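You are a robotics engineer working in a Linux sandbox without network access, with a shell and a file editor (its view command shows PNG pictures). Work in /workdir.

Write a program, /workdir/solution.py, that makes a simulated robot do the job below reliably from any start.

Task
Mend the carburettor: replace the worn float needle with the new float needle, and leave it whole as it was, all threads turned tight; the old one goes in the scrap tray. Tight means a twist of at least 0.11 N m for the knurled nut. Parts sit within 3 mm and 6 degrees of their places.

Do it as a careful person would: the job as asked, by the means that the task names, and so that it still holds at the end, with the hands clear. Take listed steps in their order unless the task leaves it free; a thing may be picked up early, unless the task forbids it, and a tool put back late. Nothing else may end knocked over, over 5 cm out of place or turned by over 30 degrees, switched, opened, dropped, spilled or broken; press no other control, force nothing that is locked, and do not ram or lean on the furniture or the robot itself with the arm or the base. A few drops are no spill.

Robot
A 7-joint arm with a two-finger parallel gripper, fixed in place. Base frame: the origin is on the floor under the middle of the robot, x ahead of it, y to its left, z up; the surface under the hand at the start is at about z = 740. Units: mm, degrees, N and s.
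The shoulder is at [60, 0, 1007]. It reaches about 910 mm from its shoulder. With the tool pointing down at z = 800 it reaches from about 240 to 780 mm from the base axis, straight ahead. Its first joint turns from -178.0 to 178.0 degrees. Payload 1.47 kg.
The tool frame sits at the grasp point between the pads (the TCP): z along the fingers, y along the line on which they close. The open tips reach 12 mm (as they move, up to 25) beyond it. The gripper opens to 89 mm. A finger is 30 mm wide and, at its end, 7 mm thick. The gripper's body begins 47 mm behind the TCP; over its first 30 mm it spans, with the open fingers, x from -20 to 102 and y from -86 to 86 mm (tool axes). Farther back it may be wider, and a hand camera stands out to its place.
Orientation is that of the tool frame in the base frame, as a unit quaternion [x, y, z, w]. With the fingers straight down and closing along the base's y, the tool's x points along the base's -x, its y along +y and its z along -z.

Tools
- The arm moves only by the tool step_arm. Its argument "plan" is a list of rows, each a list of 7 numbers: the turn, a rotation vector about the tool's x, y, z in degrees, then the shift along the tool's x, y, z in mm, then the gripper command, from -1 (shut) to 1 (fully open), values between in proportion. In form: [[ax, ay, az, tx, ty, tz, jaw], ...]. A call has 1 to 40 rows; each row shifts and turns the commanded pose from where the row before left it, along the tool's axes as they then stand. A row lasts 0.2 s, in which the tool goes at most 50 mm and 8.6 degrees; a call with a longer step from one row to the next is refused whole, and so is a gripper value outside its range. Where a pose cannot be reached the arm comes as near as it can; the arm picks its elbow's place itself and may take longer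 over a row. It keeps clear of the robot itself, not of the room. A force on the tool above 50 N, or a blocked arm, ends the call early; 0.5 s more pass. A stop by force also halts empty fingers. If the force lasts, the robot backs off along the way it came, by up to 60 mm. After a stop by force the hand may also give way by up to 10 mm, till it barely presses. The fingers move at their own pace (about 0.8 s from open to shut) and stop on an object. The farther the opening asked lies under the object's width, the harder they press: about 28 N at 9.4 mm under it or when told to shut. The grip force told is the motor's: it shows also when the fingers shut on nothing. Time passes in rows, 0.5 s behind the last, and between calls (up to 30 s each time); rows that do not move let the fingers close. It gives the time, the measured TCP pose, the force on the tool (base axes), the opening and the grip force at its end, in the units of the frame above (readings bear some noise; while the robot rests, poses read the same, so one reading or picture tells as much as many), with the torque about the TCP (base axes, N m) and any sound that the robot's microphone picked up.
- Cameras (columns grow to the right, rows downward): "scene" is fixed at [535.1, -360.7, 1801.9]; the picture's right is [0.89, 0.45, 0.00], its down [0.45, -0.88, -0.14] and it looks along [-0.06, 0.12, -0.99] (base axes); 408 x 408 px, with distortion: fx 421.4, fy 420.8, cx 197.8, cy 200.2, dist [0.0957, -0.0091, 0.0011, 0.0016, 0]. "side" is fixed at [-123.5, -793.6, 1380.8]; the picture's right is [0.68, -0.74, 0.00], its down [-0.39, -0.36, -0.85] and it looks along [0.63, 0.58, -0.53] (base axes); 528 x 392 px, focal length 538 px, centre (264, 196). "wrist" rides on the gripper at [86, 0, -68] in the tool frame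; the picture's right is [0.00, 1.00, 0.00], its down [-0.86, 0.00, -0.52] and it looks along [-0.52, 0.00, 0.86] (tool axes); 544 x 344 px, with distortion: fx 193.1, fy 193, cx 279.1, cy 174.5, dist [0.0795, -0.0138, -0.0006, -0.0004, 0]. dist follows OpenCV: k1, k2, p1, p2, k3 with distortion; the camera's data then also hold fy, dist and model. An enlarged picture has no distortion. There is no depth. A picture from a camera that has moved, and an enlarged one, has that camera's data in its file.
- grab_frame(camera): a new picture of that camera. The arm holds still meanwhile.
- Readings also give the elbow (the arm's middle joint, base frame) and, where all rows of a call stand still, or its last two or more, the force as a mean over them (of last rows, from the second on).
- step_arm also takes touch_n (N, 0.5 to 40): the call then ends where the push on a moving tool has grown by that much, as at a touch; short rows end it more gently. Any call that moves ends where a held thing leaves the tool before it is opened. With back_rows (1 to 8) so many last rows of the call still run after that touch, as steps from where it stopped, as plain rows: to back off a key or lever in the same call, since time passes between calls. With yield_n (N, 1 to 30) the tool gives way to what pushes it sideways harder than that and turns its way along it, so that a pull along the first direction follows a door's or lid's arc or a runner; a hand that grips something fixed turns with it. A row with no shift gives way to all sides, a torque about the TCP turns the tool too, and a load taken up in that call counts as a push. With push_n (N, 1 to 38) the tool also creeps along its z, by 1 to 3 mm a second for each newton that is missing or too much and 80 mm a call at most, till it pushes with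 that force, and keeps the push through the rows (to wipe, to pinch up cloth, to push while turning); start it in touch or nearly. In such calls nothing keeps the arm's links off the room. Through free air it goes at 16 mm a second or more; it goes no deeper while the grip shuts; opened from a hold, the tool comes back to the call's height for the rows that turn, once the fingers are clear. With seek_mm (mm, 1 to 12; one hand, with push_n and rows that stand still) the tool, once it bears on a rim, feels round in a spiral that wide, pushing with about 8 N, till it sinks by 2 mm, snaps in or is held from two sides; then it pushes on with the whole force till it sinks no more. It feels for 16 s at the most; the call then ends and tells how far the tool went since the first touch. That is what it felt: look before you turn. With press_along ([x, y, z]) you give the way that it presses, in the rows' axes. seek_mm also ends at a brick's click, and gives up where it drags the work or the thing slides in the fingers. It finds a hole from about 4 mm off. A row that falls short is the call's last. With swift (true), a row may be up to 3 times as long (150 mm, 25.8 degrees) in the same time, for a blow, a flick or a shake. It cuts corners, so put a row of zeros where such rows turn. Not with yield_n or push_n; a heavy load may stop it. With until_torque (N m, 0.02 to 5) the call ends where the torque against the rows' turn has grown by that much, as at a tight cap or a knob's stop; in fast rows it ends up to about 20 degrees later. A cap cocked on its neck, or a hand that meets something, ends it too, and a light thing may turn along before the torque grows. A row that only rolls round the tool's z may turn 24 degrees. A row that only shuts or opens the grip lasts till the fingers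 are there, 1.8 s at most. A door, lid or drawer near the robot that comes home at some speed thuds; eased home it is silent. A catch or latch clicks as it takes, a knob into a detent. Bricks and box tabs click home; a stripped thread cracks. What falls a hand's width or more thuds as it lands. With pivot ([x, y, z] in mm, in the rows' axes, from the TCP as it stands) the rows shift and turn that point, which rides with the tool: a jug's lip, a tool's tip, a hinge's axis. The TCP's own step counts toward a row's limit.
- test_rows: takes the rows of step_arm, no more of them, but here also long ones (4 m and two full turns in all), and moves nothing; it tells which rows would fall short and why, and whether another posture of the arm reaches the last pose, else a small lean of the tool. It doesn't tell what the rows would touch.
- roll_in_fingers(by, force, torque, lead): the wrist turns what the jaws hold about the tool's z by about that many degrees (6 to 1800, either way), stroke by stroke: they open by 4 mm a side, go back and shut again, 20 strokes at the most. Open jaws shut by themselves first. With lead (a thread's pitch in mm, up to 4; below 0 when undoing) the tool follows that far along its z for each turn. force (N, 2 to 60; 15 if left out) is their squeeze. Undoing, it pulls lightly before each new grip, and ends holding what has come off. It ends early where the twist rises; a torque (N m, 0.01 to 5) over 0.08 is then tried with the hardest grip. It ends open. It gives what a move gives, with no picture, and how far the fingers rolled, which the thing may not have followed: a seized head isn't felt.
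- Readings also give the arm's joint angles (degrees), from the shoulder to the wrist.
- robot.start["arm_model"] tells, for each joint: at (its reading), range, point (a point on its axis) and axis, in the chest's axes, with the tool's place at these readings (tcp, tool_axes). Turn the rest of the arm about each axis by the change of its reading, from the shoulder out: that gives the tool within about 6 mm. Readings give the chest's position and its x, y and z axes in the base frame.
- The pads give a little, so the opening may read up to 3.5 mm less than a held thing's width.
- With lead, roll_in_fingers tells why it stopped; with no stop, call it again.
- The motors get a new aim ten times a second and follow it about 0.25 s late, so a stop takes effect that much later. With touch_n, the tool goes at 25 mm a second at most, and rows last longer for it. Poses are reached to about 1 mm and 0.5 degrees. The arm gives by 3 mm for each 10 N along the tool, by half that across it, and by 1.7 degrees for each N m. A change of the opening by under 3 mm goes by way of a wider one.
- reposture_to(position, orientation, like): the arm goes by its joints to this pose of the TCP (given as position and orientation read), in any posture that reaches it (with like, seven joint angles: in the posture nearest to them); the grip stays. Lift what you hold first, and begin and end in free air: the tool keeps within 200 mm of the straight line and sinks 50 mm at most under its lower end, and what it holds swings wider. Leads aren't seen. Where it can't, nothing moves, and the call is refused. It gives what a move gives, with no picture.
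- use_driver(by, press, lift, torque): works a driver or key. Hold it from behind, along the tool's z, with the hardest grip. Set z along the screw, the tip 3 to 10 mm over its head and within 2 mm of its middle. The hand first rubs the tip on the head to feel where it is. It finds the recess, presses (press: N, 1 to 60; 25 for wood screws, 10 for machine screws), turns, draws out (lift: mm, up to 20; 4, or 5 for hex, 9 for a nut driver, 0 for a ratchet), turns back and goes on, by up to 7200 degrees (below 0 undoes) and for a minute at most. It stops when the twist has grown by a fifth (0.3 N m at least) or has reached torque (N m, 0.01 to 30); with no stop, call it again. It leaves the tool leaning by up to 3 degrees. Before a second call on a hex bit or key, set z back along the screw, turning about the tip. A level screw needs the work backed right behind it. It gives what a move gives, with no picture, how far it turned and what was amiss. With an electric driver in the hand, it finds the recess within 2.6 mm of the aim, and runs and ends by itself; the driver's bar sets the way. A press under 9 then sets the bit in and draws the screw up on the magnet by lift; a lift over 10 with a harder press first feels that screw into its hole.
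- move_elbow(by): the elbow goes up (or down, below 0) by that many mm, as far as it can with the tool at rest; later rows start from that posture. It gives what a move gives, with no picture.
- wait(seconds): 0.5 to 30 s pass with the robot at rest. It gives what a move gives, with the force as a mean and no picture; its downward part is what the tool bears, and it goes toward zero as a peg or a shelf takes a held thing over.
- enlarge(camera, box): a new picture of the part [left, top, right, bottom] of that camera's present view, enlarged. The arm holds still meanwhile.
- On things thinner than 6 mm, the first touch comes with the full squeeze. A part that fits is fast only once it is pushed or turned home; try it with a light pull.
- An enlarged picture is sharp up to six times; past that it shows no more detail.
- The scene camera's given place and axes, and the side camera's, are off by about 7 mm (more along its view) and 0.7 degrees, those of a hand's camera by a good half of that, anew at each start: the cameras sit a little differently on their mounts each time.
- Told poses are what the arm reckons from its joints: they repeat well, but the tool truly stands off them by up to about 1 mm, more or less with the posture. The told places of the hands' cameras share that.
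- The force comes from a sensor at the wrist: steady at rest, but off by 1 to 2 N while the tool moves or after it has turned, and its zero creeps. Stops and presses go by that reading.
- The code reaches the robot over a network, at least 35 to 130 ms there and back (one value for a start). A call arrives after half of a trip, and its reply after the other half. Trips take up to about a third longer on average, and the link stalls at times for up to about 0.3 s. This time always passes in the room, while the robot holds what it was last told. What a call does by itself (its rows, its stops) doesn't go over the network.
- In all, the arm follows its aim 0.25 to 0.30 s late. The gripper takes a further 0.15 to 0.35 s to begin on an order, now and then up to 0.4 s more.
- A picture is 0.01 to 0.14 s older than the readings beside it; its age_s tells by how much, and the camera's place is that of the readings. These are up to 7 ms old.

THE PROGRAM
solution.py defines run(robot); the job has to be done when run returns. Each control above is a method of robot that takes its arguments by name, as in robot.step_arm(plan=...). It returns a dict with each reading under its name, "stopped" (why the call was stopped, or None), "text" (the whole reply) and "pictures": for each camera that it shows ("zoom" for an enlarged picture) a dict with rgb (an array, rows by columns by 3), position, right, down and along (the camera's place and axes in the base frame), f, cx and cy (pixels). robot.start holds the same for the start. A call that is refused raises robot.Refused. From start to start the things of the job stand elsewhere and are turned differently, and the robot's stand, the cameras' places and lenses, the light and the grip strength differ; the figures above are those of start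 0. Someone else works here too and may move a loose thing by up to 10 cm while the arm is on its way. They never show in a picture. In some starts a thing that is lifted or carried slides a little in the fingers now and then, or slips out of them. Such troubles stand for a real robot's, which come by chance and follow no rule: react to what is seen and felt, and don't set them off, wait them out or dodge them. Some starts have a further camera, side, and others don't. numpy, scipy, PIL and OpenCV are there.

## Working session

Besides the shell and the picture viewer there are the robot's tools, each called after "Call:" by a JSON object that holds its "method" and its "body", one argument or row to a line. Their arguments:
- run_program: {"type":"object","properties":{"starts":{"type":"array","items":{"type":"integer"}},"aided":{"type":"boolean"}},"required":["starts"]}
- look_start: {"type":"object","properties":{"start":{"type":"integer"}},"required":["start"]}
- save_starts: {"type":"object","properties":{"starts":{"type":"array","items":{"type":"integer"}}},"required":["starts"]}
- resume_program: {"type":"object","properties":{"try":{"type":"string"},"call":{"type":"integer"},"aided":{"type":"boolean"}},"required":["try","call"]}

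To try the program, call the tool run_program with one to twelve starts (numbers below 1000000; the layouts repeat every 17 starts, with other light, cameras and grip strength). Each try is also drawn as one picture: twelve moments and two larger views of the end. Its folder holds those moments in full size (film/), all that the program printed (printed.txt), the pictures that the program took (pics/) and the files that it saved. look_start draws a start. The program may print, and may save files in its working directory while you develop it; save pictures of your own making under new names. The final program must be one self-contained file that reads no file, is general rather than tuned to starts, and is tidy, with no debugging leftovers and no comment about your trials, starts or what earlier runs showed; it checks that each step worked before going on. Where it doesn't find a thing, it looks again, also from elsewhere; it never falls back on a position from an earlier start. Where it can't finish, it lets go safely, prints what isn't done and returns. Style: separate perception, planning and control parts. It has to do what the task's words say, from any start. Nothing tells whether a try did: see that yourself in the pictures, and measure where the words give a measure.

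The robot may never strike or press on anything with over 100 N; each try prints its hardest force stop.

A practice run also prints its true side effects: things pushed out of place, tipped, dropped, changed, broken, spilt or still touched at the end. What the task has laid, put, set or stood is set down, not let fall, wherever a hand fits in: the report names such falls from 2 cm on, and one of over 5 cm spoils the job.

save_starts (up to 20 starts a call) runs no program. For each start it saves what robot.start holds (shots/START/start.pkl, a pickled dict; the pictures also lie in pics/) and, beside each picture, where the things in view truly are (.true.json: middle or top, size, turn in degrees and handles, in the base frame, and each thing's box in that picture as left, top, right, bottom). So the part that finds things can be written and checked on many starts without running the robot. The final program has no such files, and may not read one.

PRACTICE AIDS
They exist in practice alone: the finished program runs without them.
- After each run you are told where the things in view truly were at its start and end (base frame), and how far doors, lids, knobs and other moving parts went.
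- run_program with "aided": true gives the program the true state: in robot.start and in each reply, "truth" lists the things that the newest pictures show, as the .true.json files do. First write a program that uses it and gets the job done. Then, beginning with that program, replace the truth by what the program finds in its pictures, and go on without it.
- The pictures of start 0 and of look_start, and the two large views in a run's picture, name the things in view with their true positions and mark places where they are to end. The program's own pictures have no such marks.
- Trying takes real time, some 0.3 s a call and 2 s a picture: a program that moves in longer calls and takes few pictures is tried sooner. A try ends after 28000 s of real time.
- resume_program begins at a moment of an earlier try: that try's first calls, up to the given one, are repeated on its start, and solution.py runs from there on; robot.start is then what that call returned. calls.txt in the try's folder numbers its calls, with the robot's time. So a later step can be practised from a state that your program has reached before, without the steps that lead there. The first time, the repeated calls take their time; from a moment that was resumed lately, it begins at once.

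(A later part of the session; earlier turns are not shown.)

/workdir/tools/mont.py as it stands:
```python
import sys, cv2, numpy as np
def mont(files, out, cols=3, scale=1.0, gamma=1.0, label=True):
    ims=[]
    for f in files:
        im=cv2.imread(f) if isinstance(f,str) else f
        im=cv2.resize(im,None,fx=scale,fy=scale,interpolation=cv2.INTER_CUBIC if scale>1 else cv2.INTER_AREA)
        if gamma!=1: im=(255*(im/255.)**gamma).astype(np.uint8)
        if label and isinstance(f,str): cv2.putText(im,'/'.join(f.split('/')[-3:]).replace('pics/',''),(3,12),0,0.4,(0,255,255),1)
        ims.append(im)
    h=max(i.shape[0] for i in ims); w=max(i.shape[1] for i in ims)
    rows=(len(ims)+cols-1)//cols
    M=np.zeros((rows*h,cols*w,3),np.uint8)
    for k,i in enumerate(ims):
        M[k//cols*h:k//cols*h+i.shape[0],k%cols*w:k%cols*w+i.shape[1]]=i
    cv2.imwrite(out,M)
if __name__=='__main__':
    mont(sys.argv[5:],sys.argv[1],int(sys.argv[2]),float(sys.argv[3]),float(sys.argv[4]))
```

```bash
cd /workdir && for s in 3 4 6; do echo "=== $s"; cut -c1-150 runs/022_start$s/said.txt | uniq -f2 | grep -v "note_loose"; done
```

```text
=== 3
[11 t18] calibrate 0.74 [ 90.4   4.3 -66.9]
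[20 t18] spot new needle 0.84 [-205.5  133.1    0. ] y45 up1.00
[24 t36] feel_floor 740.21
[30 t50] measure_carburettor 0.57 err [0.2 0.2 0.6] z740.1
[34 t59] recognise new needle 0.57 [-207.   133.8   -0. ] y45 up1.00 err [-0.4  0.2  0.1] d017
[38 t68] confirm nut 0.68 [  0.1   0.  106.3] y-0 up1.00 err [ 0.3  0.2 -0.6] d019
[100 t190] undo done range 180
[102 t193] pose_in_hand nut 0.75 shift [-1.2  0.   0.8] rot -3.9 err [-0.  -0.9 -1.4] d021
[104 t198] lower nut [ -30.  -120.     0.1] y135 up1.00 yaw 135 tilt 0 short -0.4
[110 t207] recognise nut 0.68 [ -28.7 -120.9   -0.2] y43 up1.00 err [ 0.4  0.1 -0.1] d022
[118 t219] confirm chamber 0.56 [ 0.1  0.1 71.8] y0 up1.00 err [0.2 0.3 0.4] d024
[125 t232] take chamber yaw -180 tilt -1 op 58.0
[129 t238] pose_in_hand chamber 0.52 shift [-0.6 -0.   0.5] rot 0.5 err [-0.2 -0.5 -1.1] d026
[131 t242] lower chamber [-165.   -75.     0.1] y165 up1.00 yaw 165 tilt 0 short 0.1
[141 t255] recognise chamber 0.63 [-164.2  -76.    -0. ] y165 up1.00 err [ 0.4 -0.4  0.6] d027
[145 t265] confirm float 0.49 [-0.  -0.9 70.5] y1 up1.00  d029
[150 t275] take float yaw 1 tilt 1 op 45.1
[152 t279] pose_in_hand float 0.64 shift [ 0.2 -0.   3.2] rot -0.1  d031
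[155 t285] lower float [ 135.  -105.     0.1] y45 up1.00 yaw 45 tilt 0 short -0.6
[161 t293] recognise float 0.60 [ 135.6 -105.3   -0. ] y45 up1.00  d032
[169 t310] confirm worn needle 0.81 [16.  -0.2 72.2] y-0 up1.00 err [-0.6 -0.3  0.3] d037
[175 t322] take worn needle yaw 0 tilt 0 op 6.8
[178 t330] lower worn needle [-30.8 109.2   4.1] y-42 up1.00 yaw -42 tilt 0 short 0.4
[188 t349] recognise worn needle 0.63 [-30.8 109.2  24.1] y-133 up-1.00 err [-0.3  0.2  0.2] d042
[192 t356] recognise new needle 0.58 [-206.9  133.8    0.1] y43 up1.00 err [-0.4  0.1  0.2] d044
[197 t367] take new needle yaw 133 tilt 0 op 6.8
[199 t373] tip_astray inf err [-0.4  0.3 -0.3] d046
[203 t383] lower new needle [  30.  -105.     0.1] y-45 up1.00 yaw 135 tilt 0 short -0.2
[205 t386] recover done
[209 t392] recognise new needle 0.57 [  30.1 -104.2    0.1] y45 up1.00 err [-0.2  0.2  0.2] d047
[214 t401] take new needle yaw 45 tilt 0 op 6.8
[215 t405] step_arm STOPPED: stopped in row 15: the held thing left the tool; the commanded pose is now the measured one
[215 t405] RAISE in travel Mishap('the arm stopped: stopped in row 15: the held thing left the tool; the commanded pose is now the measured one')
[217 t408] recover done
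[222 t419] recognise new needle 0.21 [ 37.2 -44.7   0.1] y44 up1.00  d049
[230 t425] spot new needle 0.60 [ 62.9 -41.2   3.6] y15 up0.00 | 0.38 [-121.9  -58.9    0.1] y45 up1.00 | 0.35 [45.3 30.6  0.1] y45 up1.00
[234 t440] recognise new needle 0.59 [ 63.1 -40.8   3.6] y6 up0.00 err [-0.2  0.5 -0.3] d058
[240 t450] recognise chamber 0.63 [-164.3  -76.    -0.2] y165 up1.00 err [ 0.3 -0.3  0.4] d060
[245 t462] take chamber yaw 165 tilt 0 op 58.0
[247 t466] pose_in_hand chamber 0.48 shift [-0.9  0.   3.5] rot -0.0 err [-0.1 -0.4 -0.8] d062
[251 t474] lower chamber [ 0.  0. 72.] y180 up1.00 yaw -180 tilt 0 short -0.5
[257 t482] confirm chamber 0.56 [ 0.1  0.2 71.7] y180 up1.00 err [0.4 0.4 0.3] d063
[261 t492] recognise new needle 0.58 [ 63.2 -40.7   3.5] y6 up0.00 err [-0.1  0.5 -0.4] d065
[263 t496] step_arm STOPPED: stopped in row 3: the held thing left the tool; the commanded pose is now the measured one
[263 t496] RAISE in travel Mishap('the arm stopped: stopped in row 3: the held thing left the tool; the commanded pose is now the measured one')
[265 t498] recover done
[269 t510] recognise new needle 0.58 [ 63.1 -40.8   3.6] y6 up0.00 err [-0.2  0.5 -0.3] d067
[275 t524] take new needle yaw 6 tilt -20 op 6.8
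[278 t532] lower new needle [  20.3 -102.4    3.6] y-15 up0.00 yaw -15 tilt -20 short 0.8
[284 t543] recognise new needle 0.59 [  21.2 -102.2    3.5] y-15 up0.00 err [-0.1  0.3  0.6] d069
[290 t557] take new needle yaw -15 tilt 0 op 6.8
[292 t565] lower new needle [-24.    0.  105.1] y-0 up1.00 yaw 0 tilt 90 short 6.2
[298 t576] confirm new needle 0.42 [-24.   -1.2 106. ] y-0 up1.00 err [-1.6 -0.6 -4.9] d071
[303 t588] take new needle yaw 90 tilt 0 op 6.8
[304 t591] step_arm STOPPED: stopped in row 13: the held thing left the tool; the commanded pose is now the measured one
[304 t591] RAISE in travel Mishap('the arm stopped: stopped in row 13: the held thing left the tool; the commanded pose is now the measured one')
[306 t594] recover done
[310 t600] recognise new needle 0.00   d073
[318 t606] spot new needle 0.60 [  91.  -146.9    3.6] y135 up0.00 | 0.39 [ 45.  -34.    0.1] y45 up1.00 | 0.37 [-63.2 -33.3   0.1] y45 up1.00
[322 t620] recognise new needle 0.61 [  92.3 -146.9    3.5] y139 up0.00 err [-0.2  0.1 -0.4] d082
[328 t636] take new needle yaw 139 tilt 0 op 6.8
[332 t650] lower new needle [-24.    0.  105.1] y-0 up1.00 yaw 0 tilt 90 short 5.4
[338 t661] confirm new needle 0.38 [-25.1  -0.3 106.2] y-0 up1.00 err [-0.8  0.7 -4.7] d084
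[343 t672] take new needle yaw 90 tilt 0 op 6.8
[346 t682] lower new needle [  30.  -105.     0.1] y45 up1.00 yaw 45 tilt 0 short -4.6
[352 t691] recognise new needle 0.57 [  30.9 -105.5    0. ] y43 up1.00 err [-0.6 -0.2  0.1] d086
[356 t699] confirm chamber 0.33 [ 0.7  1.7 71.1] y-179 up1.00 err [ 0.6  0.8 -6.4] d088
[356 t699] recognise chamber 0.00   d088
[364 t703] spot chamber 0.47 [ 264.7 -193.5   35.1] y75 up0.00 | 0.46 [-274.8 -193.8   35.1] y75 up0.00 | 0.43 [ -16.5 -193.7   35.1] y75 up0.00
[372 t718] recognise chamber 0.36 [ 356.5 -220.2    0.1] y-180 up1.00 err [  95.4 -408.7  -77.3] d097
[376 t728] recognise chamber 0.35 [-181.1 -220.4    0.1] y179 up1.00 err [-284.7  -28.5  -77.3] d099
[382 t738] recognise chamber 0.31 [  70.4 -214.7    0. ] y180 up1.00 err [-102.9 -202.3  -77.4] d101
[391 t745] spot chamber 0.43 [-277.7 -205.    35.1] y75 up0.00 | 0.41 [ -10.4 -204.9   35.1] y105 up0.00 | 0.40 [ 270.4 -201.9   35.1] y75 up0.00
[396 t757] recognise chamber 0.33 [-371.5 -184.4   29.1] y6 up0.00 err [-404.9  118.2  -65.8] d110
[401 t766] recognise chamber 0.34 [-120.7 -180.7   29.1] y-4 up0.00 err [-227.1  -54.6  -65.8] d112
[405 t774] recognise chamber 0.42 [284.  -93.2  35.1] y73 up0.00 err [ 149.5 -259.3  -59.8] d114
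[409 t783] confirm chamber 0.37 [ 1.8  0.5 71.7] y0 up1.00 err [ 0.8 -2.3 -5.7] d116
[412 t791] RAISE in take Mishap('the fingers met something on their way to the chamber')
[414 t793] recover done
[418 t799] confirm chamber 0.33 [ 0.9  2.4 72.5] y2 up1.00 err [ 3.4  1.9 -5. ] d118
[418 t799] recognise chamber 0.00   d118
[426 t803] spot chamber 0.52 [  75.2 -192.9   35.1] y105 up0.00 | 0.52 [ -94.1 -162.    35.1] y-105 up0.00 | 0.33 [173.6 123.7  35.1] y165 up0.00
[430 t814] recognise chamber 0.36 [ 155.5 -220.1    0.1] y180 up1.00 err [ -45.5 -264.4  -77.3] d127
[434 t821] recognise chamber 0.32 [ -12.7 -211.6    0.1] y180 up1.00 err [-158.5 -139.4  -77.3] d129
[439 t834] recognise chamber 0.30 [182.8 151.5  35.1] y164 up0.00 err [228.3  -5.6 -59.8] d131
[445 t836] spot chamber 0.42 [ -56.5 -154.1   35.1] y-165 up0.00 | 0.39 [ 132.  -141.7   29.1] y-15 up0.00 | 0.36 [181.6 149.7  35.1] y165 up0.00
[449 t841] recognise chamber 0.33 [ -94.2 -196.6    0.1] y180 up1.00 err [-205.4  -71.2  -77.3] d138
[453 t844] recognise chamber 0.35 [ 175.3 -145.3   29.1] y0 up0.00 err [   9.  -237.9  -65.8] d140
[453 t844] RAISE in travel Mishap('there is no clear way for the hand')
[455 t847] recover done
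[455 t847] RAISE in travel Mishap('there is no clear way for the hand')
[457 t849] recover done
[457 t849] RAISE in travel Mishap('there is no clear way for the hand')
[459 t850] recover done
[459 t850] RAISE in travel Mishap('there is no clear way for the hand')
[461 t852] recover done
[461 t852] RAISE in travel Mishap('there is no clear way for the hand')
[463 t854] recover done
[463 t854] RAISE in travel Mishap('there is no clear way for the hand')
[465 t856] recover done
[465 t856] RAISE in travel Mishap('there is no clear way for the hand')
[467 t858] recover done
[467 t858] RAISE in travel Mishap('there is no clear way for the hand')
[469 t860] recover done
[469 t860] RAISE in travel Mishap('there is no clear way for the hand')
[471 t862] recover done
[471 t862] RAISE in travel Mishap('there is no clear way for the hand')
[473 t863] recover done
[473 t863] RAISE in travel Mishap('there is no clear way for the hand')
[474 t864] END cpu 74 j3max 57 j7max 154
=== 4
[11 t19] calibrate 0.74 [ 81.9  -1.7 -61.8]
[20 t19] spot new needle 0.59 [ 97.6 -32.2   3.5] y-90 up0.00
[24 t39] feel_floor 740.31
[30 t52] measure_carburettor 0.55 err [-0.4  0.   1.1] z740.6
[34 t59] recognise new needle 0.64 [ 98.6 -31.4   3.3] y-89 up0.00 err [-0.4  0.1  1. ] d017
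[40 t76] take new needle yaw -89 tilt 0 op 6.7
[43 t87] lower new needle [-24.   -0.  105.1] y0 up1.00 yaw 0 tilt 90 short -0.6
[49 t99] confirm new needle 0.52 [-24.1   1.  105.6] y0 up1.00 err [-0.5  0.2  1.2] d019
[54 t111] take new needle yaw 30 tilt 0 op 6.7
[57 t119] lower new needle [  60.  -105.    -0.3] y180 up1.00 yaw -0 tilt 0 short 0.6
[63 t128] recognise new needle 0.61 [  60.2 -105.2   -0.1] y89 up1.00 err [-0.4  0.5  0.5] d021
[67 t136] confirm nut 0.66 [  0.    0.3 107. ] y0 up1.00 err [-0.1  0.   0.7] d023
[129 t259] undo done range 180
[131 t263] pose_in_hand nut 0.73 shift [-0.1 -0.   0.9] rot -3.2 err [ 0.  -0.8 -0.4] d025
[133 t268] lower nut [-150.   -30.    -0.3] y150 up1.00 yaw 150 tilt 0 short -0.1
[139 t276] recognise nut 0.70 [-150.1  -29.1   -0.2] y91 up1.00 err [-0.1  0.1  0.5] d026
[143 t284] confirm chamber 0.59 [-0.2  0.2 71.7] y-0 up1.00 err [-0.3  0.1  0.9] d028
[148 t296] take chamber yaw 180 tilt 0 op 58.0
[150 t299] pose_in_hand chamber 0.54 shift [-0.2  0.   1.5] rot -1.0 err [-0.6 -0.7 -1.1] d030
[152 t304] lower chamber [-30.  135.   -0.3] y150 up1.00 yaw 150 tilt 0 short 0.6
[159 t319] recognise chamber 0.65 [-29.6 135.   -0.1] y150 up1.00 err [-0.5 -0.8  1. ] d031
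[163 t327] confirm float 0.50 [-0.  -0.7 72. ] y1 up1.00  d033
[168 t339] take float yaw -180 tilt -2 op 45.1
[170 t343] pose_in_hand float 0.53 shift [-1.8  0.   1.7] rot -1.5  d035
[172 t348] lower float [-210.   -90.    -0.3] y-30 up1.00 yaw 150 tilt 0 short 1.1
[178 t357] recognise float 0.62 [-209.8  -89.9   -0. ] y-30 up1.00  d036
[187 t375] confirm worn needle 0.81 [16.   0.3 73. ] y0 up1.00 err [-0.1  0.   1.7] d041
[193 t388] take worn needle yaw 0 tilt 0 op 6.7
[196 t397] lower worn needle [199.6 -32.7   3.7] y-30 up1.00 yaw -30 tilt 0 short 0.6
[206 t415] recognise worn needle 0.67 [199.8 -33.3   3.8] y91 up1.00 err [-0.9  0.1  0.4] d046
[211 t424] recognise new needle 0.61 [  60.2 -105.3   -0.1] y89 up1.00 err [-0.5  0.5  0.5] d048
[218 t436] take new needle yaw 89 tilt 0 op 6.7
[222 t444] tip_astray inf err [ 0.3 -0.8  1.1] d050
[228 t455] lower new needle [  60.  -105.    -0.3] y-30 up1.00 yaw 150 tilt 0 short 0.7
[230 t458] recover done
[235 t465] recognise new needle 0.62 [  59.5 -105.    -0.1] y89 up1.00 err [-0.2  0.2  0.6] d051
[240 t474] take new needle yaw 59 tilt 0 op 6.7
[242 t481] tip_astray inf err [-0.3 -0.8 -0.4] d053
[246 t490] lower new needle [  60.  -105.    -0.3] y-30 up1.00 yaw 150 tilt 0 short -0.5
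[248 t493] recover done
[252 t499] recognise new needle 0.63 [  59.7 -105.6   -0.1] y89 up1.00 err [-0.7 -0.1  0.6] d054
[257 t509] take new needle yaw 59 tilt 0 op 6.7
[259 t515] tip_astray inf err [-0.1 -0.7  0.7] d056
[263 t525] lower new needle [  60.  -105.    -0.3] y-30 up1.00 yaw 150 tilt 0 short 0.2
[265 t527] recover done
[269 t533] recognise new needle 0.60 [  60.1 -105.7   -0.2] y90 up1.00 err [-0.9 -0.5  0.4] d057
[274 t542] take new needle yaw 60 tilt 0 op 6.7
[276 t549] tip_astray inf err [ 0.2 -0.6  0.7] d059
[280 t558] lower new needle [  60.  -105.    -0.3] y-30 up1.00 yaw 150 tilt 0 short 0.4
[282 t561] recover done
[286 t567] recognise new needle 0.60 [  59.6 -105.3   -0.2] y90 up1.00 err [-0.5  0.1  0.5] d060
[291 t577] take new needle yaw 60 tilt 0 op 6.7
[293 t582] tip_astray 1.14 err [0.1 0.9 1.4] d062
[296 t587] lower new needle [16.1  0.  72. ] y0 up1.00 yaw 0 tilt 0 short 0.2
[303 t597] confirm new needle 0.69 [16.   0.3 73.8] y0 up1.00 err [-0.1  0.   2.4] d063
[307 t606] recognise float 0.62 [-209.7  -89.9   -0.1] y-30 up1.00  d065
[312 t618] take float yaw 150 tilt 0 op 44.8
[314 t622] pose_in_hand float 0.41 shift [-0.7 -0.   2.3] rot -0.1  d067
[317 t629] lower float [ 0.  0. 72.] y0 up1.00 yaw -180 tilt 0 short 1.2
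[323 t638] confirm float 0.50 [-0.5 -0.2 72.8] y1 up1.00  d068
[328 t652] recognise chamber 0.66 [-29.7 135.   -0.2] y150 up1.00 err [-0.5 -0.7  0.9] d070
[333 t662] take chamber yaw 150 tilt 0 op 58.0
[335 t666] pose_in_hand chamber 0.49 shift [-0.8 -0.   1.4] rot -0.8 err [-0.5 -1.1 -1.2] d072
[338 t673] lower chamber [ 0.  0. 72.] y180 up1.00 yaw -180 tilt 0 short -0.1
[344 t682] confirm chamber 0.58 [ 0.2  0.2 72. ] y180 up1.00 err [-0.5 -0.3  1.1] d073
[348 t689] recognise nut 0.69 [-150.3  -29.    -0.1] y93 up1.00 err [-0.   0.2  0.5] d075
[353 t699] take nut yaw -177 tilt 0 op 22.1
[355 t702] pose_in_hand nut 0.49 shift [-0.1 -0.   0.2] rot -4.3 err [-0.2 -0.1  0. ] d077
[358 t708] lower nut [  0.   0. 113.] y168 up1.00 yaw 168 tilt 0 short -0.1
[360 t712] start_thread done range 180
[418 t832] do_up done range 180
[422 t838] confirm nut 0.65 [  0.2   0.  106.7] y0 up1.00 err [-0.4 -0.2  0.4] d078
[423 t840] END cpu 41 j3max 42 j7max 162
=== 6
[11 t18] calibrate 0.77 [ 84.6   6.  -60.8]
[20 t18] spot new needle 0.70 [ 11.5 -84.3   0. ] y45 up1.00
[24 t37] feel_floor 740.21
[30 t51] measure_carburettor 0.54 err [-0.1 -0.6  1.5] z741.0
[34 t58] recognise new needle 0.59 [ 11.5 -84.2  -0.6] y45 up1.00 err [-0.3 -0.4  0.4] d017
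[38 t66] confirm nut 0.68 [ -0.3   0.5 107.6] y0 up1.00 err [ 0.1 -0.   1.6] d019
[100 t194] undo done range 180
[102 t197] pose_in_hand nut 0.77 shift [-0.9 -0.   1.4] rot -4.0 err [ 0.2 -0.6 -0.4] d021
[104 t202] lower nut [ -30.  -120.    -0.8] y135 up1.00 yaw 135 tilt 0 short 0.8
[112 t212] recognise nut 0.71 [ -30.4 -119.9   -0.4] y52 up1.00 err [-0.2 -0.3  0.6] d022
[120 t224] confirm chamber 0.59 [-0.1  1.  72. ] y-0 up1.00 err [ 0.2 -0.2  1.4] d024
[127 t238] take chamber yaw 180 tilt 0 op 58.4
[131 t244] pose_in_hand chamber 0.49 shift [-0.5 -0.   2.4] rot -1.0 err [ 0.2 -0.3 -0.6] d026
[133 t248] lower chamber [-165.   -75.    -0.8] y165 up1.00 yaw 165 tilt 0 short 2.4
[143 t262] recognise chamber 0.65 [-165.1  -74.4   -0.3] y165 up1.00 err [ 0.4 -1.   1.2] d027
[149 t272] confirm float 0.51 [-0.6 -0.3 72.2] y1 up1.00  d029
[155 t284] take float yaw -179 tilt 1 op 45.2
[157 t288] pose_in_hand float 0.64 shift [-0.7 -0.   1.1] rot -1.9  d031
[159 t292] lower float [-30.  120.   -0.8] y45 up1.00 yaw -135 tilt 0 short 1.4
[165 t302] recognise float 0.63 [-28.5 119.8  -0.3] y45 up1.00  d032
[173 t318] confirm worn needle 0.81 [16.1  0.3 73.5] y0 up1.00 err [ 0.6 -0.7  2.5] d037
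[178 t330] RAISE in take Mishap('the fingers have not closed on the worn needle')
[180 t333] recover done
[188 t348] confirm worn needle 0.81 [15.8  0.3 73.6] y0 up1.00 err [ 0.4 -0.5  2.6] d042
[194 t362] take worn needle yaw -0 tilt 0 op 6.8
[197 t370] lower worn needle [200.5 -32.9   3.2] y-30 up1.00 yaw -30 tilt 0 short 0.8
[208 t390] recognise worn needle 0.71 [200.2 -33.4   3.5] y45 up1.00 err [-0.6 -0.4  0.4] d047
[212 t399] recognise new needle 0.59 [ 11.3 -84.6  -0.6] y44 up1.00 err [-0.7 -0.5  0.4] d049
[217 t409] take new needle yaw 74 tilt 0 op 6.8
[219 t415] tip_astray inf err [ 1.  -1.5  0.6] d051
[223 t425] lower new needle [  30.  -105.    -0.8] y45 up1.00 yaw -135 tilt 0 short -0.0
[225 t428] recover done
[229 t434] recognise new needle 0.61 [  30.1 -106.2   -0.6] y46 up1.00 err [ 0.4 -1.1  0.4] d052
[234 t444] take new needle yaw 136 tilt 0 op 6.8
[236 t451] tip_astray 0.86 err [-0.4  0.2  0.6] d054
[239 t457] lower new needle [16.1  0.  72. ] y0 up1.00 yaw -0 tilt 0 short -0.5
[246 t466] confirm new needle 0.69 [15.6  0.4 73.4] y0 up1.00 err [ 0.3 -0.3  2.4] d055
[250 t474] recognise float 0.62 [-29.5 119.8  -0.3] y45 up1.00  d057
[255 t487] take float yaw 45 tilt 0 op 45.2
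[256 t490] step_arm STOPPED: stopped in row 10: the held thing left the tool; the commanded pose is now the measured one
[256 t490] RAISE in travel Mishap('the arm stopped: stopped in row 10: the held thing left the tool; the commanded pose is now the measured one')
[258 t492] recover done
[262 t500] recognise float 0.60 [-29.1 119.   -0.4] y46 up1.00  d059
[267 t514] take float yaw 46 tilt 0 op 45.2
[268 t517] step_arm STOPPED: stopped in row 11: the held thing left the tool; the commanded pose is now the measured one
[268 t517] RAISE in travel Mishap('the arm stopped: stopped in row 11: the held thing left the tool; the commanded pose is now the measured one')
[270 t519] recover done
[274 t527] recognise float 0.60 [-27.6 119.3  -0.5] y47 up1.00  d061
[279 t541] take float yaw 47 tilt 0 op 45.2
[281 t545] pose_in_hand float 0.57 shift [1.  0.  3.5] rot -1.2  d063
[285 t553] lower float [ 0.  0. 72.] y0 up1.00 yaw -0 tilt 0 short -1.5
[291 t562] confirm float 0.53 [-0.7  0.  72.3] y1 up1.00  d064
[295 t570] recognise chamber 0.65 [-165.3  -74.6   -0.6] y165 up1.00 err [ 0.1 -0.9  0.8] d066
[300 t581] take chamber yaw 165 tilt 0 op 58.0
[302 t585] pose_in_hand chamber 0.50 shift [-0.5 -0.   1. ] rot -0.9 err [ 0.7 -0.4 -0.9] d068
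[305 t592] lower chamber [ 0.  0. 72.] y-180 up1.00 yaw -180 tilt 0 short -0.8
[311 t601] confirm chamber 0.57 [-0.5  1.2 72.1] y-180 up1.00 err [0.2 0.2 1.6] d069
[315 t609] recognise nut 0.70 [ -30.5 -119.8   -0.4] y47 up1.00 err [-0.2 -0.   0.6] d071
[320 t619] take nut yaw 2 tilt 0 op 21.6
[322 t626] pose_in_hand nut 0.51 shift [ 0.4 -0.  -0.5] rot -7.1 err [0.3 0.2 0.7] d073
[326 t633] lower nut [  0.   0. 113.] y170 up1.00 yaw 170 tilt 7 short 0.8
[328 t638] RAISE in start_thread Mishap('the nut has not taken the thread')
[331 t643] pose_in_hand nut 0.77 shift [-1.  -0.   1.5] rot 1.5 err [ 0.6  0.2 -1.1] d074
[333 t647] lower nut [ -30.  -120.    -0.8] y-45 up1.00 yaw -45 tilt 7 short 1.5
[335 t650] recover done
[339 t657] recognise nut 0.71 [ -30.1 -119.9   -0.4] y52 up1.00 err [0.  0.6 0.6] d075
[344 t666] take nut yaw 37 tilt 0 op 22.0
[346 t672] pose_in_hand nut 0.50 shift [ 1.  -0.  -0.5] rot -7.5 err [-0.6  0.4  1.7] d077
[350 t679] lower nut [  0.   0. 113.] y170 up1.00 yaw 170 tilt 7 short 1.3
[352 t684] RAISE in start_thread Mishap('the nut has not taken the thread')
[357 t691] pose_in_hand nut 0.76 shift [-1.  -0.   1.5] rot 2.8 err [ 0.4  0.2 -0.3] d078
[359 t696] lower nut [ -30.  -120.    -0.8] y-45 up1.00 yaw -45 tilt 7 short 2.1
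[361 t698] recover done
[369 t709] recognise nut 0.71 [ -30.3 -119.5   -0.4] y50 up1.00 err [0.1 0.  0.6] d079
[376 t721] take nut yaw 35 tilt 0 op 22.0
[380 t729] pose_in_hand nut 0.50 shift [-0.  -0.  -0.2] rot -7.3 err [-0.2 -0.1  0.5] d081
[384 t736] lower nut [  0.   0. 113.] y170 up1.00 yaw 170 tilt 7 short 1.7
[386 t740] RAISE in start_thread Mishap('the nut has not taken the thread')
[391 t748] pose_in_hand nut 0.76 shift [-0.9  0.   1.5] rot 1.8 err [ 0.6  0.2 -0.2] d082
[393 t753] lower nut [ -30.  -120.    -0.8] y-45 up1.00 yaw -45 tilt 7 short 1.4
[395 t755] recover done
[403 t766] recognise nut 0.70 [ -30.  -119.4   -0.3] y53 up1.00 err [-0.5 -0.2  0.6] d083
[410 t777] take nut yaw 38 tilt 0 op 21.6
[414 t786] pose_in_hand nut 0.51 shift [ 0.8  0.  -1.1] rot -7.9 err [-0.5  0.8  2.4] d085
[418 t792] lower nut [  0.   0. 113.] y170 up1.00 yaw 170 tilt 8 short 1.9
[420 t797] start_thread done range 180
[478 t921] do_up done range 180
[482 t927] confirm nut 0.67 [ -0.1   0.4 107.8] y0 up1.00 err [ 0.1 -0.3  1.8] d086
[483 t928] END cpu 43 j3max 79 j7max 156
```

```bash
cd /workdir && awk '$1>=250 && $1<=300' runs/022_start3/log.txt | cut -c1-260; ls runs/022_start3 | head -5; cat runs/022_start3/printed.txt | tail -20 | cut -c1-300
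```

```text
250 t471 step_arm follow<feel<lower<g n16 {'touch_n': 3.0} p[523. 192. 849.] a[134.8  -0.1] F[ 0.4  0.  -0.8] T[-0.01, 0.06, 0.0] op58.0 g28 j[  11.5 -109.1] 
251 t474 step_arm follow<feel<lower<g n14 {'touch_n': 3.0} p[522.8 191.8 844.1] a[134.8  -0.1] F[-0.5 -0.2  0.8] T[0.03, -0.04, 0.01] op58.0 g28 j[  11.5 -109.1] stopped in row 8: TOUCH
252 t475 step_arm set_opening<release<put<carry_out n1 {} p[522.8 191.8 844.1] a[134.8  -0.1] F[-0.3 -0.3  0.3] T[0.04, -0.06, 0.01] op74.4 g0 j[  11.5 -109.1] 
253 t476 step_arm follow<go<release<put n3 {} p[522.2 192.4 873.8] a[134.8  -0.1] F[-0.4 -0.2 -0.1] T[0.03, -0.05, 0.0] op74.4 g0 j[  12.  -109.7] 
254 t479 step_arm follow<go<travel<g n9 {} p[543.9 164.7 920.9] a[134.8  -0.1] F[-0.4  0.  -0.1] T[0.0, -0.06, 0.0] op74.4 g0 j[  10.8 -114.2] 
256 t482 step_arm follow<go<travel<g n15 {} p[495.9 170.6 920.4] a[44.8  0.2] F[ 0.  -0.5  0.1] T[0.12, -0.01, 0.03] op74.4 g0 j[  7.6 -23.1] 
258 t486 step_arm follow<go<travel<g n11 {} p[519.6  90.7 835.2] a[44.9  0.1] F[-0.3 -0.5  0.1] T[0.12, -0.05, 0.02] op74.4 g0 j[  2.8 -33.1] 
260 t492 step_arm follow<go<travel<g n27 {} p[542.7 145.4 835. ] a[-75.2   0.2] F[-0.4 -0.2  0.3] T[0.06, -0.06, 0.02] op74.4 g0 j[-2.8 91.2] 
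262 t495 step_arm set_opening<reach_for<take<g n1 {} p[535.7 142.5 836.8] a[-74.9  -0. ] F[-19.2  -7.7  12.3] T[0.21, 0.16, 0.31] op22.8 g13 j[-2.7 90.6] 
263 t496 step_arm follow<go<travel<g n18 {} p[543.3 144.7 872.2] a[-75.2   0.3] F[-0.1  0.   0.6] T[0.02, -0.02, 0.02] op18.4 g0 j[-2.9 91.6] stopped in row 3: the held thing left the tool; the commanded pose is now the measured one
264 t497 step_arm set_opening<release<recover<g n1 {} p[543.4 144.9 870.7] a[-75.2   0.1] F[-0.7 -0.1  0.1] T[0.04, -0.1, 0.02] op18.4 g0 j[-2.9 91.6] 
265 t498 step_arm follow<go<release<recover n3 {} p[543.3 144.5 901. ] a[-75.2   0.3] F[-0.5 -0.6  0.1] T[0.13, -0.08, 0.01] op18.4 g0 j[-3.  91.7] 
266 t502 step_arm follow<go<travel<g n17 {} p[574.  132.5 833.2] a[-135.1    0.1] F[-0.6  0.4 -0.1] T[-0.05, -0.08, 0.01] op18.4 g0 j[ -9.  146.3] 
268 t510 step_arm follow<go<travel<g n32 {} p[512.9 107.  833.9] a[14.8 -0. ] F[-0.3  0.1  0.5] T[0.05, -0.04, 0.03] op18.4 g0 j[ 3.3 -0.7] 
270 t512 step_arm set_opening<reach_for<take<g n1 {} p[513. 107. 834.] a[14.8 -0. ] F[0.1 0.  0.5] T[0.05, 0.01, 0.03] op18.4 g0 j[ 3.3 -0.7] 
271 t518 step_arm follow<go<travel<g n23 {} p[554.5 105.3 795.3] a[-38.7 -20. ] F[-0.1  0.3  0.3] T[0.0, -0.03, 0.04] op18.4 g0 j[ 0.6 35.3] 
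272 t520 step_arm follow<feel<reach_for<take n10 {'touch_n': 3.0} p[545.7 111.8 770.6] a[-38.7 -20.1] F[-0.2 -0.4  0. ] T[0.06, -0.03, -0.02] op18.4 g0 j[ 1.  34.9] 
273 t522 step_arm follow<feel<reach_for<take n8 {'touch_n': 2.0} p[545.9 111.7 768.8] a[-38.7 -20. ] F[ 0.2 -0.3  0.5] T[0.02, 0.06, 0.0] op18.4 g0 j[ 1.  34.9] stopped in row 5: TOUCH
274 t523 step_arm set_opening<squeeze<take<g n1 {} p[545.9 111.7 768.8] a[-38.7 -20. ] F[0.4 0.  0. ] T[0.01, 0.05, 0.01] op6.8 g28 j[ 1.  34.9] 
275 t524 step_arm follow<go<lift<take n3 {} p[546.3 111.7 798.8] a[-38.7 -20.1] F[ 0.5 -0.2 -0.5] T[0.03, 0.09, 0.0] op6.8 g28 j[ 0.8 35.9] 
276 t528 step_arm follow<go<travel<g n14 {} p[470.1  96.1 798.5] a[-60. -20.] F[-0.2  0.  -0.1] T[-0.01, -0.03, -0.02] op6.8 g28 j[-0.7 46.4] 
277 t530 step_arm follow<feel<lower<g n9 {'touch_n': 3.0} p[470.2  95.9 772.1] a[-60.  -20.1] F[-0.1  0.1 -0.3] T[0.0, 0.0, 0.0] op6.8 g28 j[-0.1 44.4] 
278 t532 step_arm follow<feel<lower<g n14 {'touch_n': 3.0} p[470.2  96.1 768.8] a[-60. -20.] F[ 0.1 -0.4  0.9] T[0.03, 0.03, 0.0] op6.8 g28 j[-0.1 44.2] stopped in row 6: TOUCH
279 t534 step_arm set_opening<release<put<carry_out n1 {} p[470.2  96.  768.8] a[-60. -20.] F[ 0.2 -0.4  0.8] T[0.02, 0.01, 0.0] op18.8 g0 j[-0.1 44.2] 
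280 t535 step_arm follow<go<release<put n3 {} p[475.7  86.9 796.8] a[-60. -20.] F[ 0.3  0.2 -0.3] T[-0.02, 0.03, 0.01] op18.8 g0 j[-1.2 45.5] 
281 t538 step_arm follow<go<travel<g n13 {} p[457.2 127.1 834.3] a[-60.1   0.1] F[ 0.2 -0.1  0.5] T[0.02, 0.04, -0.01] op18.8 g0 j[ 3.  78.2] 
283 t543 step_arm follow<go<travel<g n21 {} p[438.9  81.8 835.1] a[29.7  0. ] F[ 0.1 -0.2  0.9] T[0.04, 0.02, -0.01] op18.8 g0 j[ -0.9 -17.4] 
285 t545 step_arm set_opening<reach_for<take<g n1 {} p[439.   81.8 835.2] a[29.7  0. ] F[0.1 0.2 0.5] T[-0.01, 0.01, -0.01] op18.8 g0 j[ -0.9 -17.4] 
286 t550 step_arm follow<go<travel<g n20 {} p[478.3  82.9 795.2] a[-60.   -0.2] F[ 0.5 -0.3  0.5] T[0.05, 0.07, -0.01] op18.8 g0 j[-1.4 70.6] 
287 t552 step_arm follow<feel<reach_for<take n10 {'touch_n': 3.0} p[478.5  83.1 768.1] a[-60.   -0.2] F[-0.3 -0.1  0.1] T[0.01, -0.04, 0.01] op18.8 g0 j[-1.3 70.4] 
288 t554 step_arm follow<feel<reach_for<take n8 {'touch_n': 2.0} p[478.2  83.  765.3] a[-60.   -0.2] F[0.  0.3 0.5] T[-0.04, 0.0, 0.0] op18.8 g0 j[-1.3 70.4] stopped in row 5: TOUCH
289 t556 step_arm set_opening<squeeze<take<g n1 {} p[478.2  83.  765.3] a[-60.   -0.2] F[-0.3  0.3  0.1] T[-0.03, -0.04, 0.0] op6.8 g28 j[-1.3 70.4] 
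290 t557 step_arm follow<go<lift<take n3 {} p[478.5  82.6 795. ] a[-60.   -0.2] F[ 0.2 -0.6 -0.3] T[0.09, 0.03, -0.01] op6.8 g28 j[-1.5 70.5] 
291 t562 step_arm follow<go<travel<g n22 {} p[492.2 222.9 899.3] a[-45.1  90. ] F[ 0.2  0.  -0.1] T[-0.01, 0.01, -0.07] op6.8 g27 j[ 15. 152.] 
292 t565 step_arm follow<feel<lower<g n9 {'touch_n': 3.0} p[491.9 223.2 875.4] a[-45.1  90. ] F[0.2 0.  0.7] T[0.01, 0.02, -0.02] op6.8 g28 j[ 14.4 154.3] stopped in row 9: TOUCH
293 t566 step_arm set_opening<release<put<carry_out n1 {} p[491.9 223.2 875.4] a[-45.1  90. ] F[0.1 0.1 0.3] T[0.03, 0.04, -0.02] op18.8 g0 j[ 14.4 154.3] 
294 t567 step_arm follow<go<release<put n3 {} p[470.7 243.9 875.6] a[-45.1  90. ] F[ 0.1 -0.3  0.1] T[0.02, 0.02, 0.01] op18.8 g0 j[ 15.9 154.3] 
295 t572 step_arm follow<go<travel<g n21 {} p[485.9 234.7 945.9] a[-44.9  -0. ] F[ 0.  -0.4 -0.6] T[0.07, -0.01, 0.04] op18.8 g0 j[11.7 74.6] 
297 t576 step_arm follow<go<travel<g n16 {} p[480.  186.5 946.2] a[45.2  0. ] F[ 0.2 -0.3  0.2] T[0.06, 0.01, 0.04] op18.8 g0 j[ 10.7 -21.3] 
299 t580 step_arm set_opening<reach_for<take<g n1 {} p[480.  186.5 946.1] a[45.2  0. ] F[ 0.4 -0.4 -0.1] T[0.06, 0.04, 0.05] op19.9 g0 j[ 10.7 -21.3] 
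300 t582 step_arm follow<go<travel<g n9 {} p[511.6 212.5 912.8] a[45.2  0. ] F[ 0.2  0.  -0.3] T[0.01, 0.03, 0.05] op19.9 g0 j[ 11.4 -18.4] 
calls.txt
d000_note_furniture.pkl
d001_sharpen_carburettor.pkl
d002_calibrate.pkl
d003_calibrate.pkl
[215 t405] step_arm STOPPED: stopped in row 15: the held thing left the tool; the commanded pose is now the measured one
Trying again: the arm stopped: stopped in row 15: the held thing left the tool; the commanded pose is now the measured one.
[263 t496] step_arm STOPPED: stopped in row 3: the held thing left the tool; the commanded pose is now the measured one
Trying again: the arm stopped: stopped in row 3: the held thing left the tool; the commanded pose is now the measured one.
[304 t591] step_arm STOPPED: stopped in row 13: the held thing left the tool; the commanded pose is now the measured one
Trying again: the arm stopped: stopped in row 13: the held thing left the tool; the commanded pose is now the measured one.
Trying again: the fingers met something on their way to the chamber.
Trying again: there is no clear way for the hand.
Trying again: there is no clear way for the hand.
Trying again: there is no clear way for the hand.
Trying again: there is no clear way for the hand.
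Trying again: there is no clear way for the hand.
Trying again: there is no clear way for the hand.
Trying again: there is no clear way for the hand.
Trying again: there is no clear way for the hand.
Trying again: there is no clear way for the hand.
Trying again: there is no clear way for the hand.
Trying again: there is no clear way for the hand.
Stopped: too many tries went wrong. Not done: put the new needle in; put the float back; put the chamber back; screw the nut tight.
[474 t864] END cpu 74 j3max 57 j7max 154
```

```bash
cd /workdir && cat tools/pk.py; ls runs/022_start3/*.pkl | sed -n 60,92p; ls runs/022_start3/ | grep -v pkl
```

```text
import glob,pickle,sys,cv2,numpy as np
sys.path.insert(0,'/workdir/tools')
from mont import mont
exec(''.join(open(f).read() for f in sorted(glob.glob('/workdir/src/*.py'))))
np.set_printoptions(precision=2,suppress=True,linewidth=200)
def load(f):
    d=pickle.load(open(f,'rb')); v=View(dict(right=[1,0,0],down=[0,1,0],along=[0,0,1],position=[0,0,0],rgb=d['rgb'],f=1,cx=0,cy=0)); v.__dict__.update(d); v.name=f; return v
def bgr(v,g=0.8,label=True):
    im=(255*(v.rgb[...,::-1]/255.)**g).astype(np.uint8)
    if label: cv2.putText(im,v.name.replace('/workdir/','').replace('runs/','').replace('.pkl',''),(3,12),0,0.45,(0,255,255),1)
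    return im
def tpose(t): return upright((*t['centre'][:2],t['foot_top_z'][0]),t['yaw'])
def draw(v,solids,pose,im=None,col=(0,0,255),k=1):
    if im is None: im=cv2.resize(bgr(v),None,fx=k,fy=k,interpolation=cv2.INTER_CUBIC)
    r=rim_of(v,solids,pose,4)
    for p in r.pixels: cv2.circle(im,tuple(np.rint(((p+.5)*k-.5)*8).astype(int)),int(2*k+2),col,-1,cv2.LINE_AA,3)
    return im
def views(s,tag): return [load(f) for f in sorted(glob.glob(f'/workdir/v/s{s}/d*_{tag}.pkl'))]
def truth(s): return load(sorted(glob.glob(f'/workdir/v/s{s}/d*.pkl'))[-1]).truth
def carb_of(s):
    c=truth(s)['float chamber']; return upright((*c['centre'][:2],740),c['yaw'])
if __name__=='__main__':
    mont([bgr(load(f)) for f in sys.argv[4:]],sys.argv[1],int(sys.argv[2]),float(sys.argv[3]))
runs/022_start3/d059_inspect_newneedle.pkl
runs/022_start3/d060_inspect_chamber.pkl
runs/022_start3/d061_inspect_chamber.pkl
runs/022_start3/d062_check_hold_chamber.pkl
runs/022_start3/d063_inspect_chamber.pkl
runs/022_start3/d064_inspect_chamber.pkl
runs/022_start3/d065_inspect_newneedle.pkl
runs/022_start3/d066_inspect_newneedle.pkl
runs/022_start3/d067_inspect_newneedle.pkl
runs/022_start3/d068_inspect_newneedle.pkl
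runs/022_start3/d069_inspect_newneedle.pkl
runs/022_start3/d070_inspect_newneedle.pkl
runs/022_start3/d071_inspect_newneedle.pkl
runs/022_start3/d072_inspect_newneedle.pkl
runs/022_start3/d073_inspect_newneedle.pkl
runs/022_start3/d074_inspect_newneedle.pkl
runs/022_start3/d075_note_loose_furniture.pkl
runs/022_start3/d076_sharpen_scraptray.pkl
runs/022_start3/d077_sharpen_needleblock.pkl
runs/022_start3/d078_spot_newneedle.pkl
runs/022_start3/d079_spot_newneedle.pkl
runs/022_start3/d080_spot_newneedle.pkl
runs/022_start3/d081_spot_newneedle.pkl
runs/022_start3/d082_inspect_newneedle.pkl
runs/022_start3/d083_inspect_newneedle.pkl
runs/022_start3/d084_inspect_newneedle.pkl
runs/022_start3/d085_inspect_newneedle.pkl
runs/022_start3/d086_inspect_newneedle.pkl
runs/022_start3/d087_inspect_newneedle.pkl
runs/022_start3/d088_inspect_chamber.pkl
runs/022_start3/d089_inspect_chamber.pkl
runs/022_start3/d090_note_loose_furniture.pkl
runs/022_start3/d091_sharpen_scraptray.pkl
calls.txt
film
film.png
log.txt
pics
printed.txt
said.txt
solution.py
```

```bash
cd /workdir && python3 tools/pk.py /tmp/a.png 3 0.8 runs/022_start1/d074*.pkl runs/022_start1/d077*.pkl runs/022_start3/d046*.pkl runs/022_start4/d050*.pkl runs/022_start4/d062*.pkl runs/022_start6/d051*.pkl runs/022_start6/d054*.pkl runs/022_start0/d046*.pkl runs/022_start6/d073*.pkl
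```

```text
(no output)
```

View /tmp/a.png

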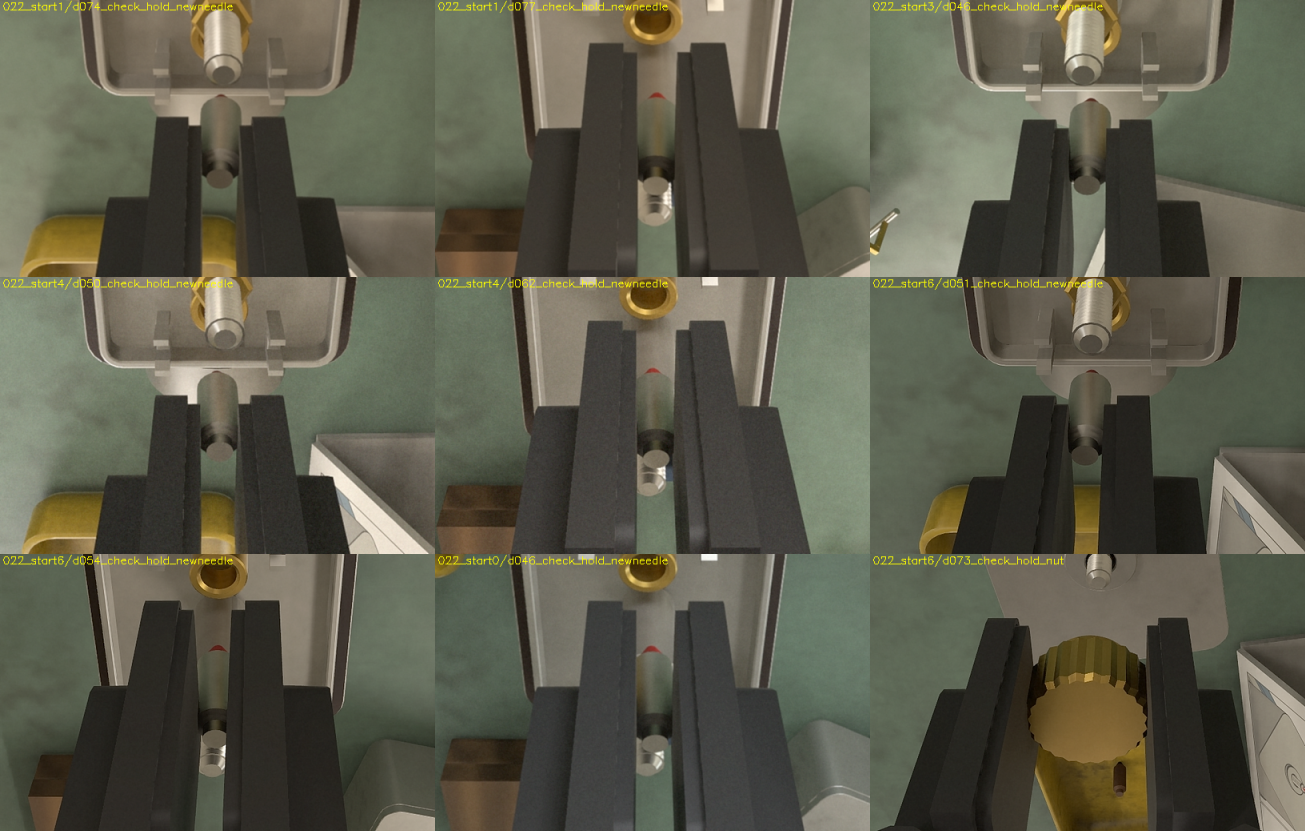

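```bash
cd /workdir && python3 tools/pk.py /tmp/a.png 3 0.8 runs/022_start2/d028*.pkl runs/022_start2/d029*.pkl runs/022_start2/d041*.pkl runs/022_start2/d042*.pkl runs/022_start1/d050*.pkl runs/022_start1/d051*.pkl runs/022_start3/d088*.pkl runs/022_start3/d089*.pkl runs/022_start6/d037*.pkl; awk '$1>=173 && $1<=194' runs/022_start6/log.txt | cut -c1-220
```

```text
174 t321 step_arm set_opening<reach_for<take<g n1 {} p[484.3 309.1 920.1] a[-44.9  -0.1] F[ 3.2 -1.  -3. ] T[0.14, 0.44, 0.03] op20.0 g0 j[ 9.4 82.7] 
175 t324 step_arm follow<go<travel<g n8 {} p[494.1 290.4 880.4] a[-44.9  -0.1] F[ 3.1 -1.  -3. ] T[0.14, 0.45, 0.04] op20.0 g0 j[ 8.4 80.6] 
176 t326 step_arm follow<feel<reach_for<take n9 {'touch_n': 3.0} p[494.5 290.7 853.5] a[-44.9  -0.1] F[-0.1 -0.1  0. ] T[0.01, 0.0, 0.0] op20.0 g0 j[ 5.2 80.1] 
177 t328 step_arm follow<feel<reach_for<take n8 {'touch_n': 2.0} p[494.6 290.8 849.5] a[-44.9  -0.1] F[0.  0.  0.3] T[-0.03, 0.02, 0.0] op20.0 g0 j[ 5.2 80.2] stopped in row 8: TOUCH
178 t330 step_arm set_opening<squeeze<take<g n1 {} p[494.3 290.5 849.7] a[-44.9  -0.2] F[-1.6 -1.4  2. ] T[-0.2, 0.22, -0.06] op12.0 g27 j[ 5.2 80.2] 
179 t331 step_arm set_opening<release<recover<g n1 {} p[494.3 290.6 849.7] a[-44.9  -0.2] F[0.1 0.  0. ] T[0.0, 0.01, 0.0] op21.6 g0 j[ 5.2 80.2] 
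180 t333 step_arm follow<go<release<recover n4 {} p[494.4 290.3 879.5] a[-44.9  -0.2] F[ 0.   0.1 -0.3] T[-0.01, 0.0, 0.0] op21.6 g0 j[ 5.3 79.9] 
181 t338 step_arm follow<go<travel<g n25 {} p[ 574.3  105.  1074.2] a[45.2 31.3] F[ 0.4  0.7 -0.2] T[-0.08, 0.03, -0.02] op21.6 g0 j[-17.1 -51.4] 
185 t344 step_arm follow<go<travel<g n18 {} p[475.5 269.3 921.8] a[45.3  0.1] F[-0.1  0.1  0. ] T[-0.02, -0.01, 0.0] op21.6 g0 j[  1.8 -12.4] 
187 t348 step_arm follow<go<travel<g n15 {} p[484.2 309.1 921.6] a[-44.8  -0. ] F[-0.1 -0.1 -0.1] T[0.02, -0.02, 0.0] op21.6 g0 j[-2.7 80.3] 
189 t351 step_arm set_opening<reach_for<take<g n1 {} p[484.1 309.1 921.7] a[-44.8  -0. ] F[ 0.   0.  -0.1] T[0.0, 0.0, 0.0] op19.6 g0 j[-2.7 80.3] 
190 t354 step_arm follow<go<travel<g n9 {} p[505.3 279.5 881.2] a[-44.8  -0. ] F[0.1 0.  0. ] T[0.0, 0.01, 0.0] op19.6 g0 j[-7.3 75.1] 
191 t356 step_arm follow<feel<reach_for<take n10 {'touch_n': 3.0} p[505.2 279.3 853.9] a[-44.8  -0. ] F[ 0.  -0.1  0. ] T[0.02, 0.0, 0.0] op19.6 g0 j[-7.  74.8] 
192 t359 step_arm follow<feel<reach_for<take n8 {'touch_n': 2.0} p[505.6 279.4 849.3] a[-44.8   0. ] F[-0.3 -0.1  0.4] T[-0.02, 0.0, -0.01] op19.6 g0 j[-7.  74.7] stopped in row 8: TOUCH
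193 t360 step_arm set_opening<squeeze<take<g n1 {} p[505.6 279.4 849.5] a[-44.8  -0. ] F[0.  0.1 0.3] T[0.0, -0.01, 0.0] op6.8 g27 j[-7.  74.7] 
194 t362 step_arm follow<go<lift<take n3 {} p[505.  279.2 879.1] a[-44.8   0. ] F[-0.2  0.1 -0.1] T[-0.01, -0.02, 0.0] op6.8 g27 j[-7.1 75.1] 
```

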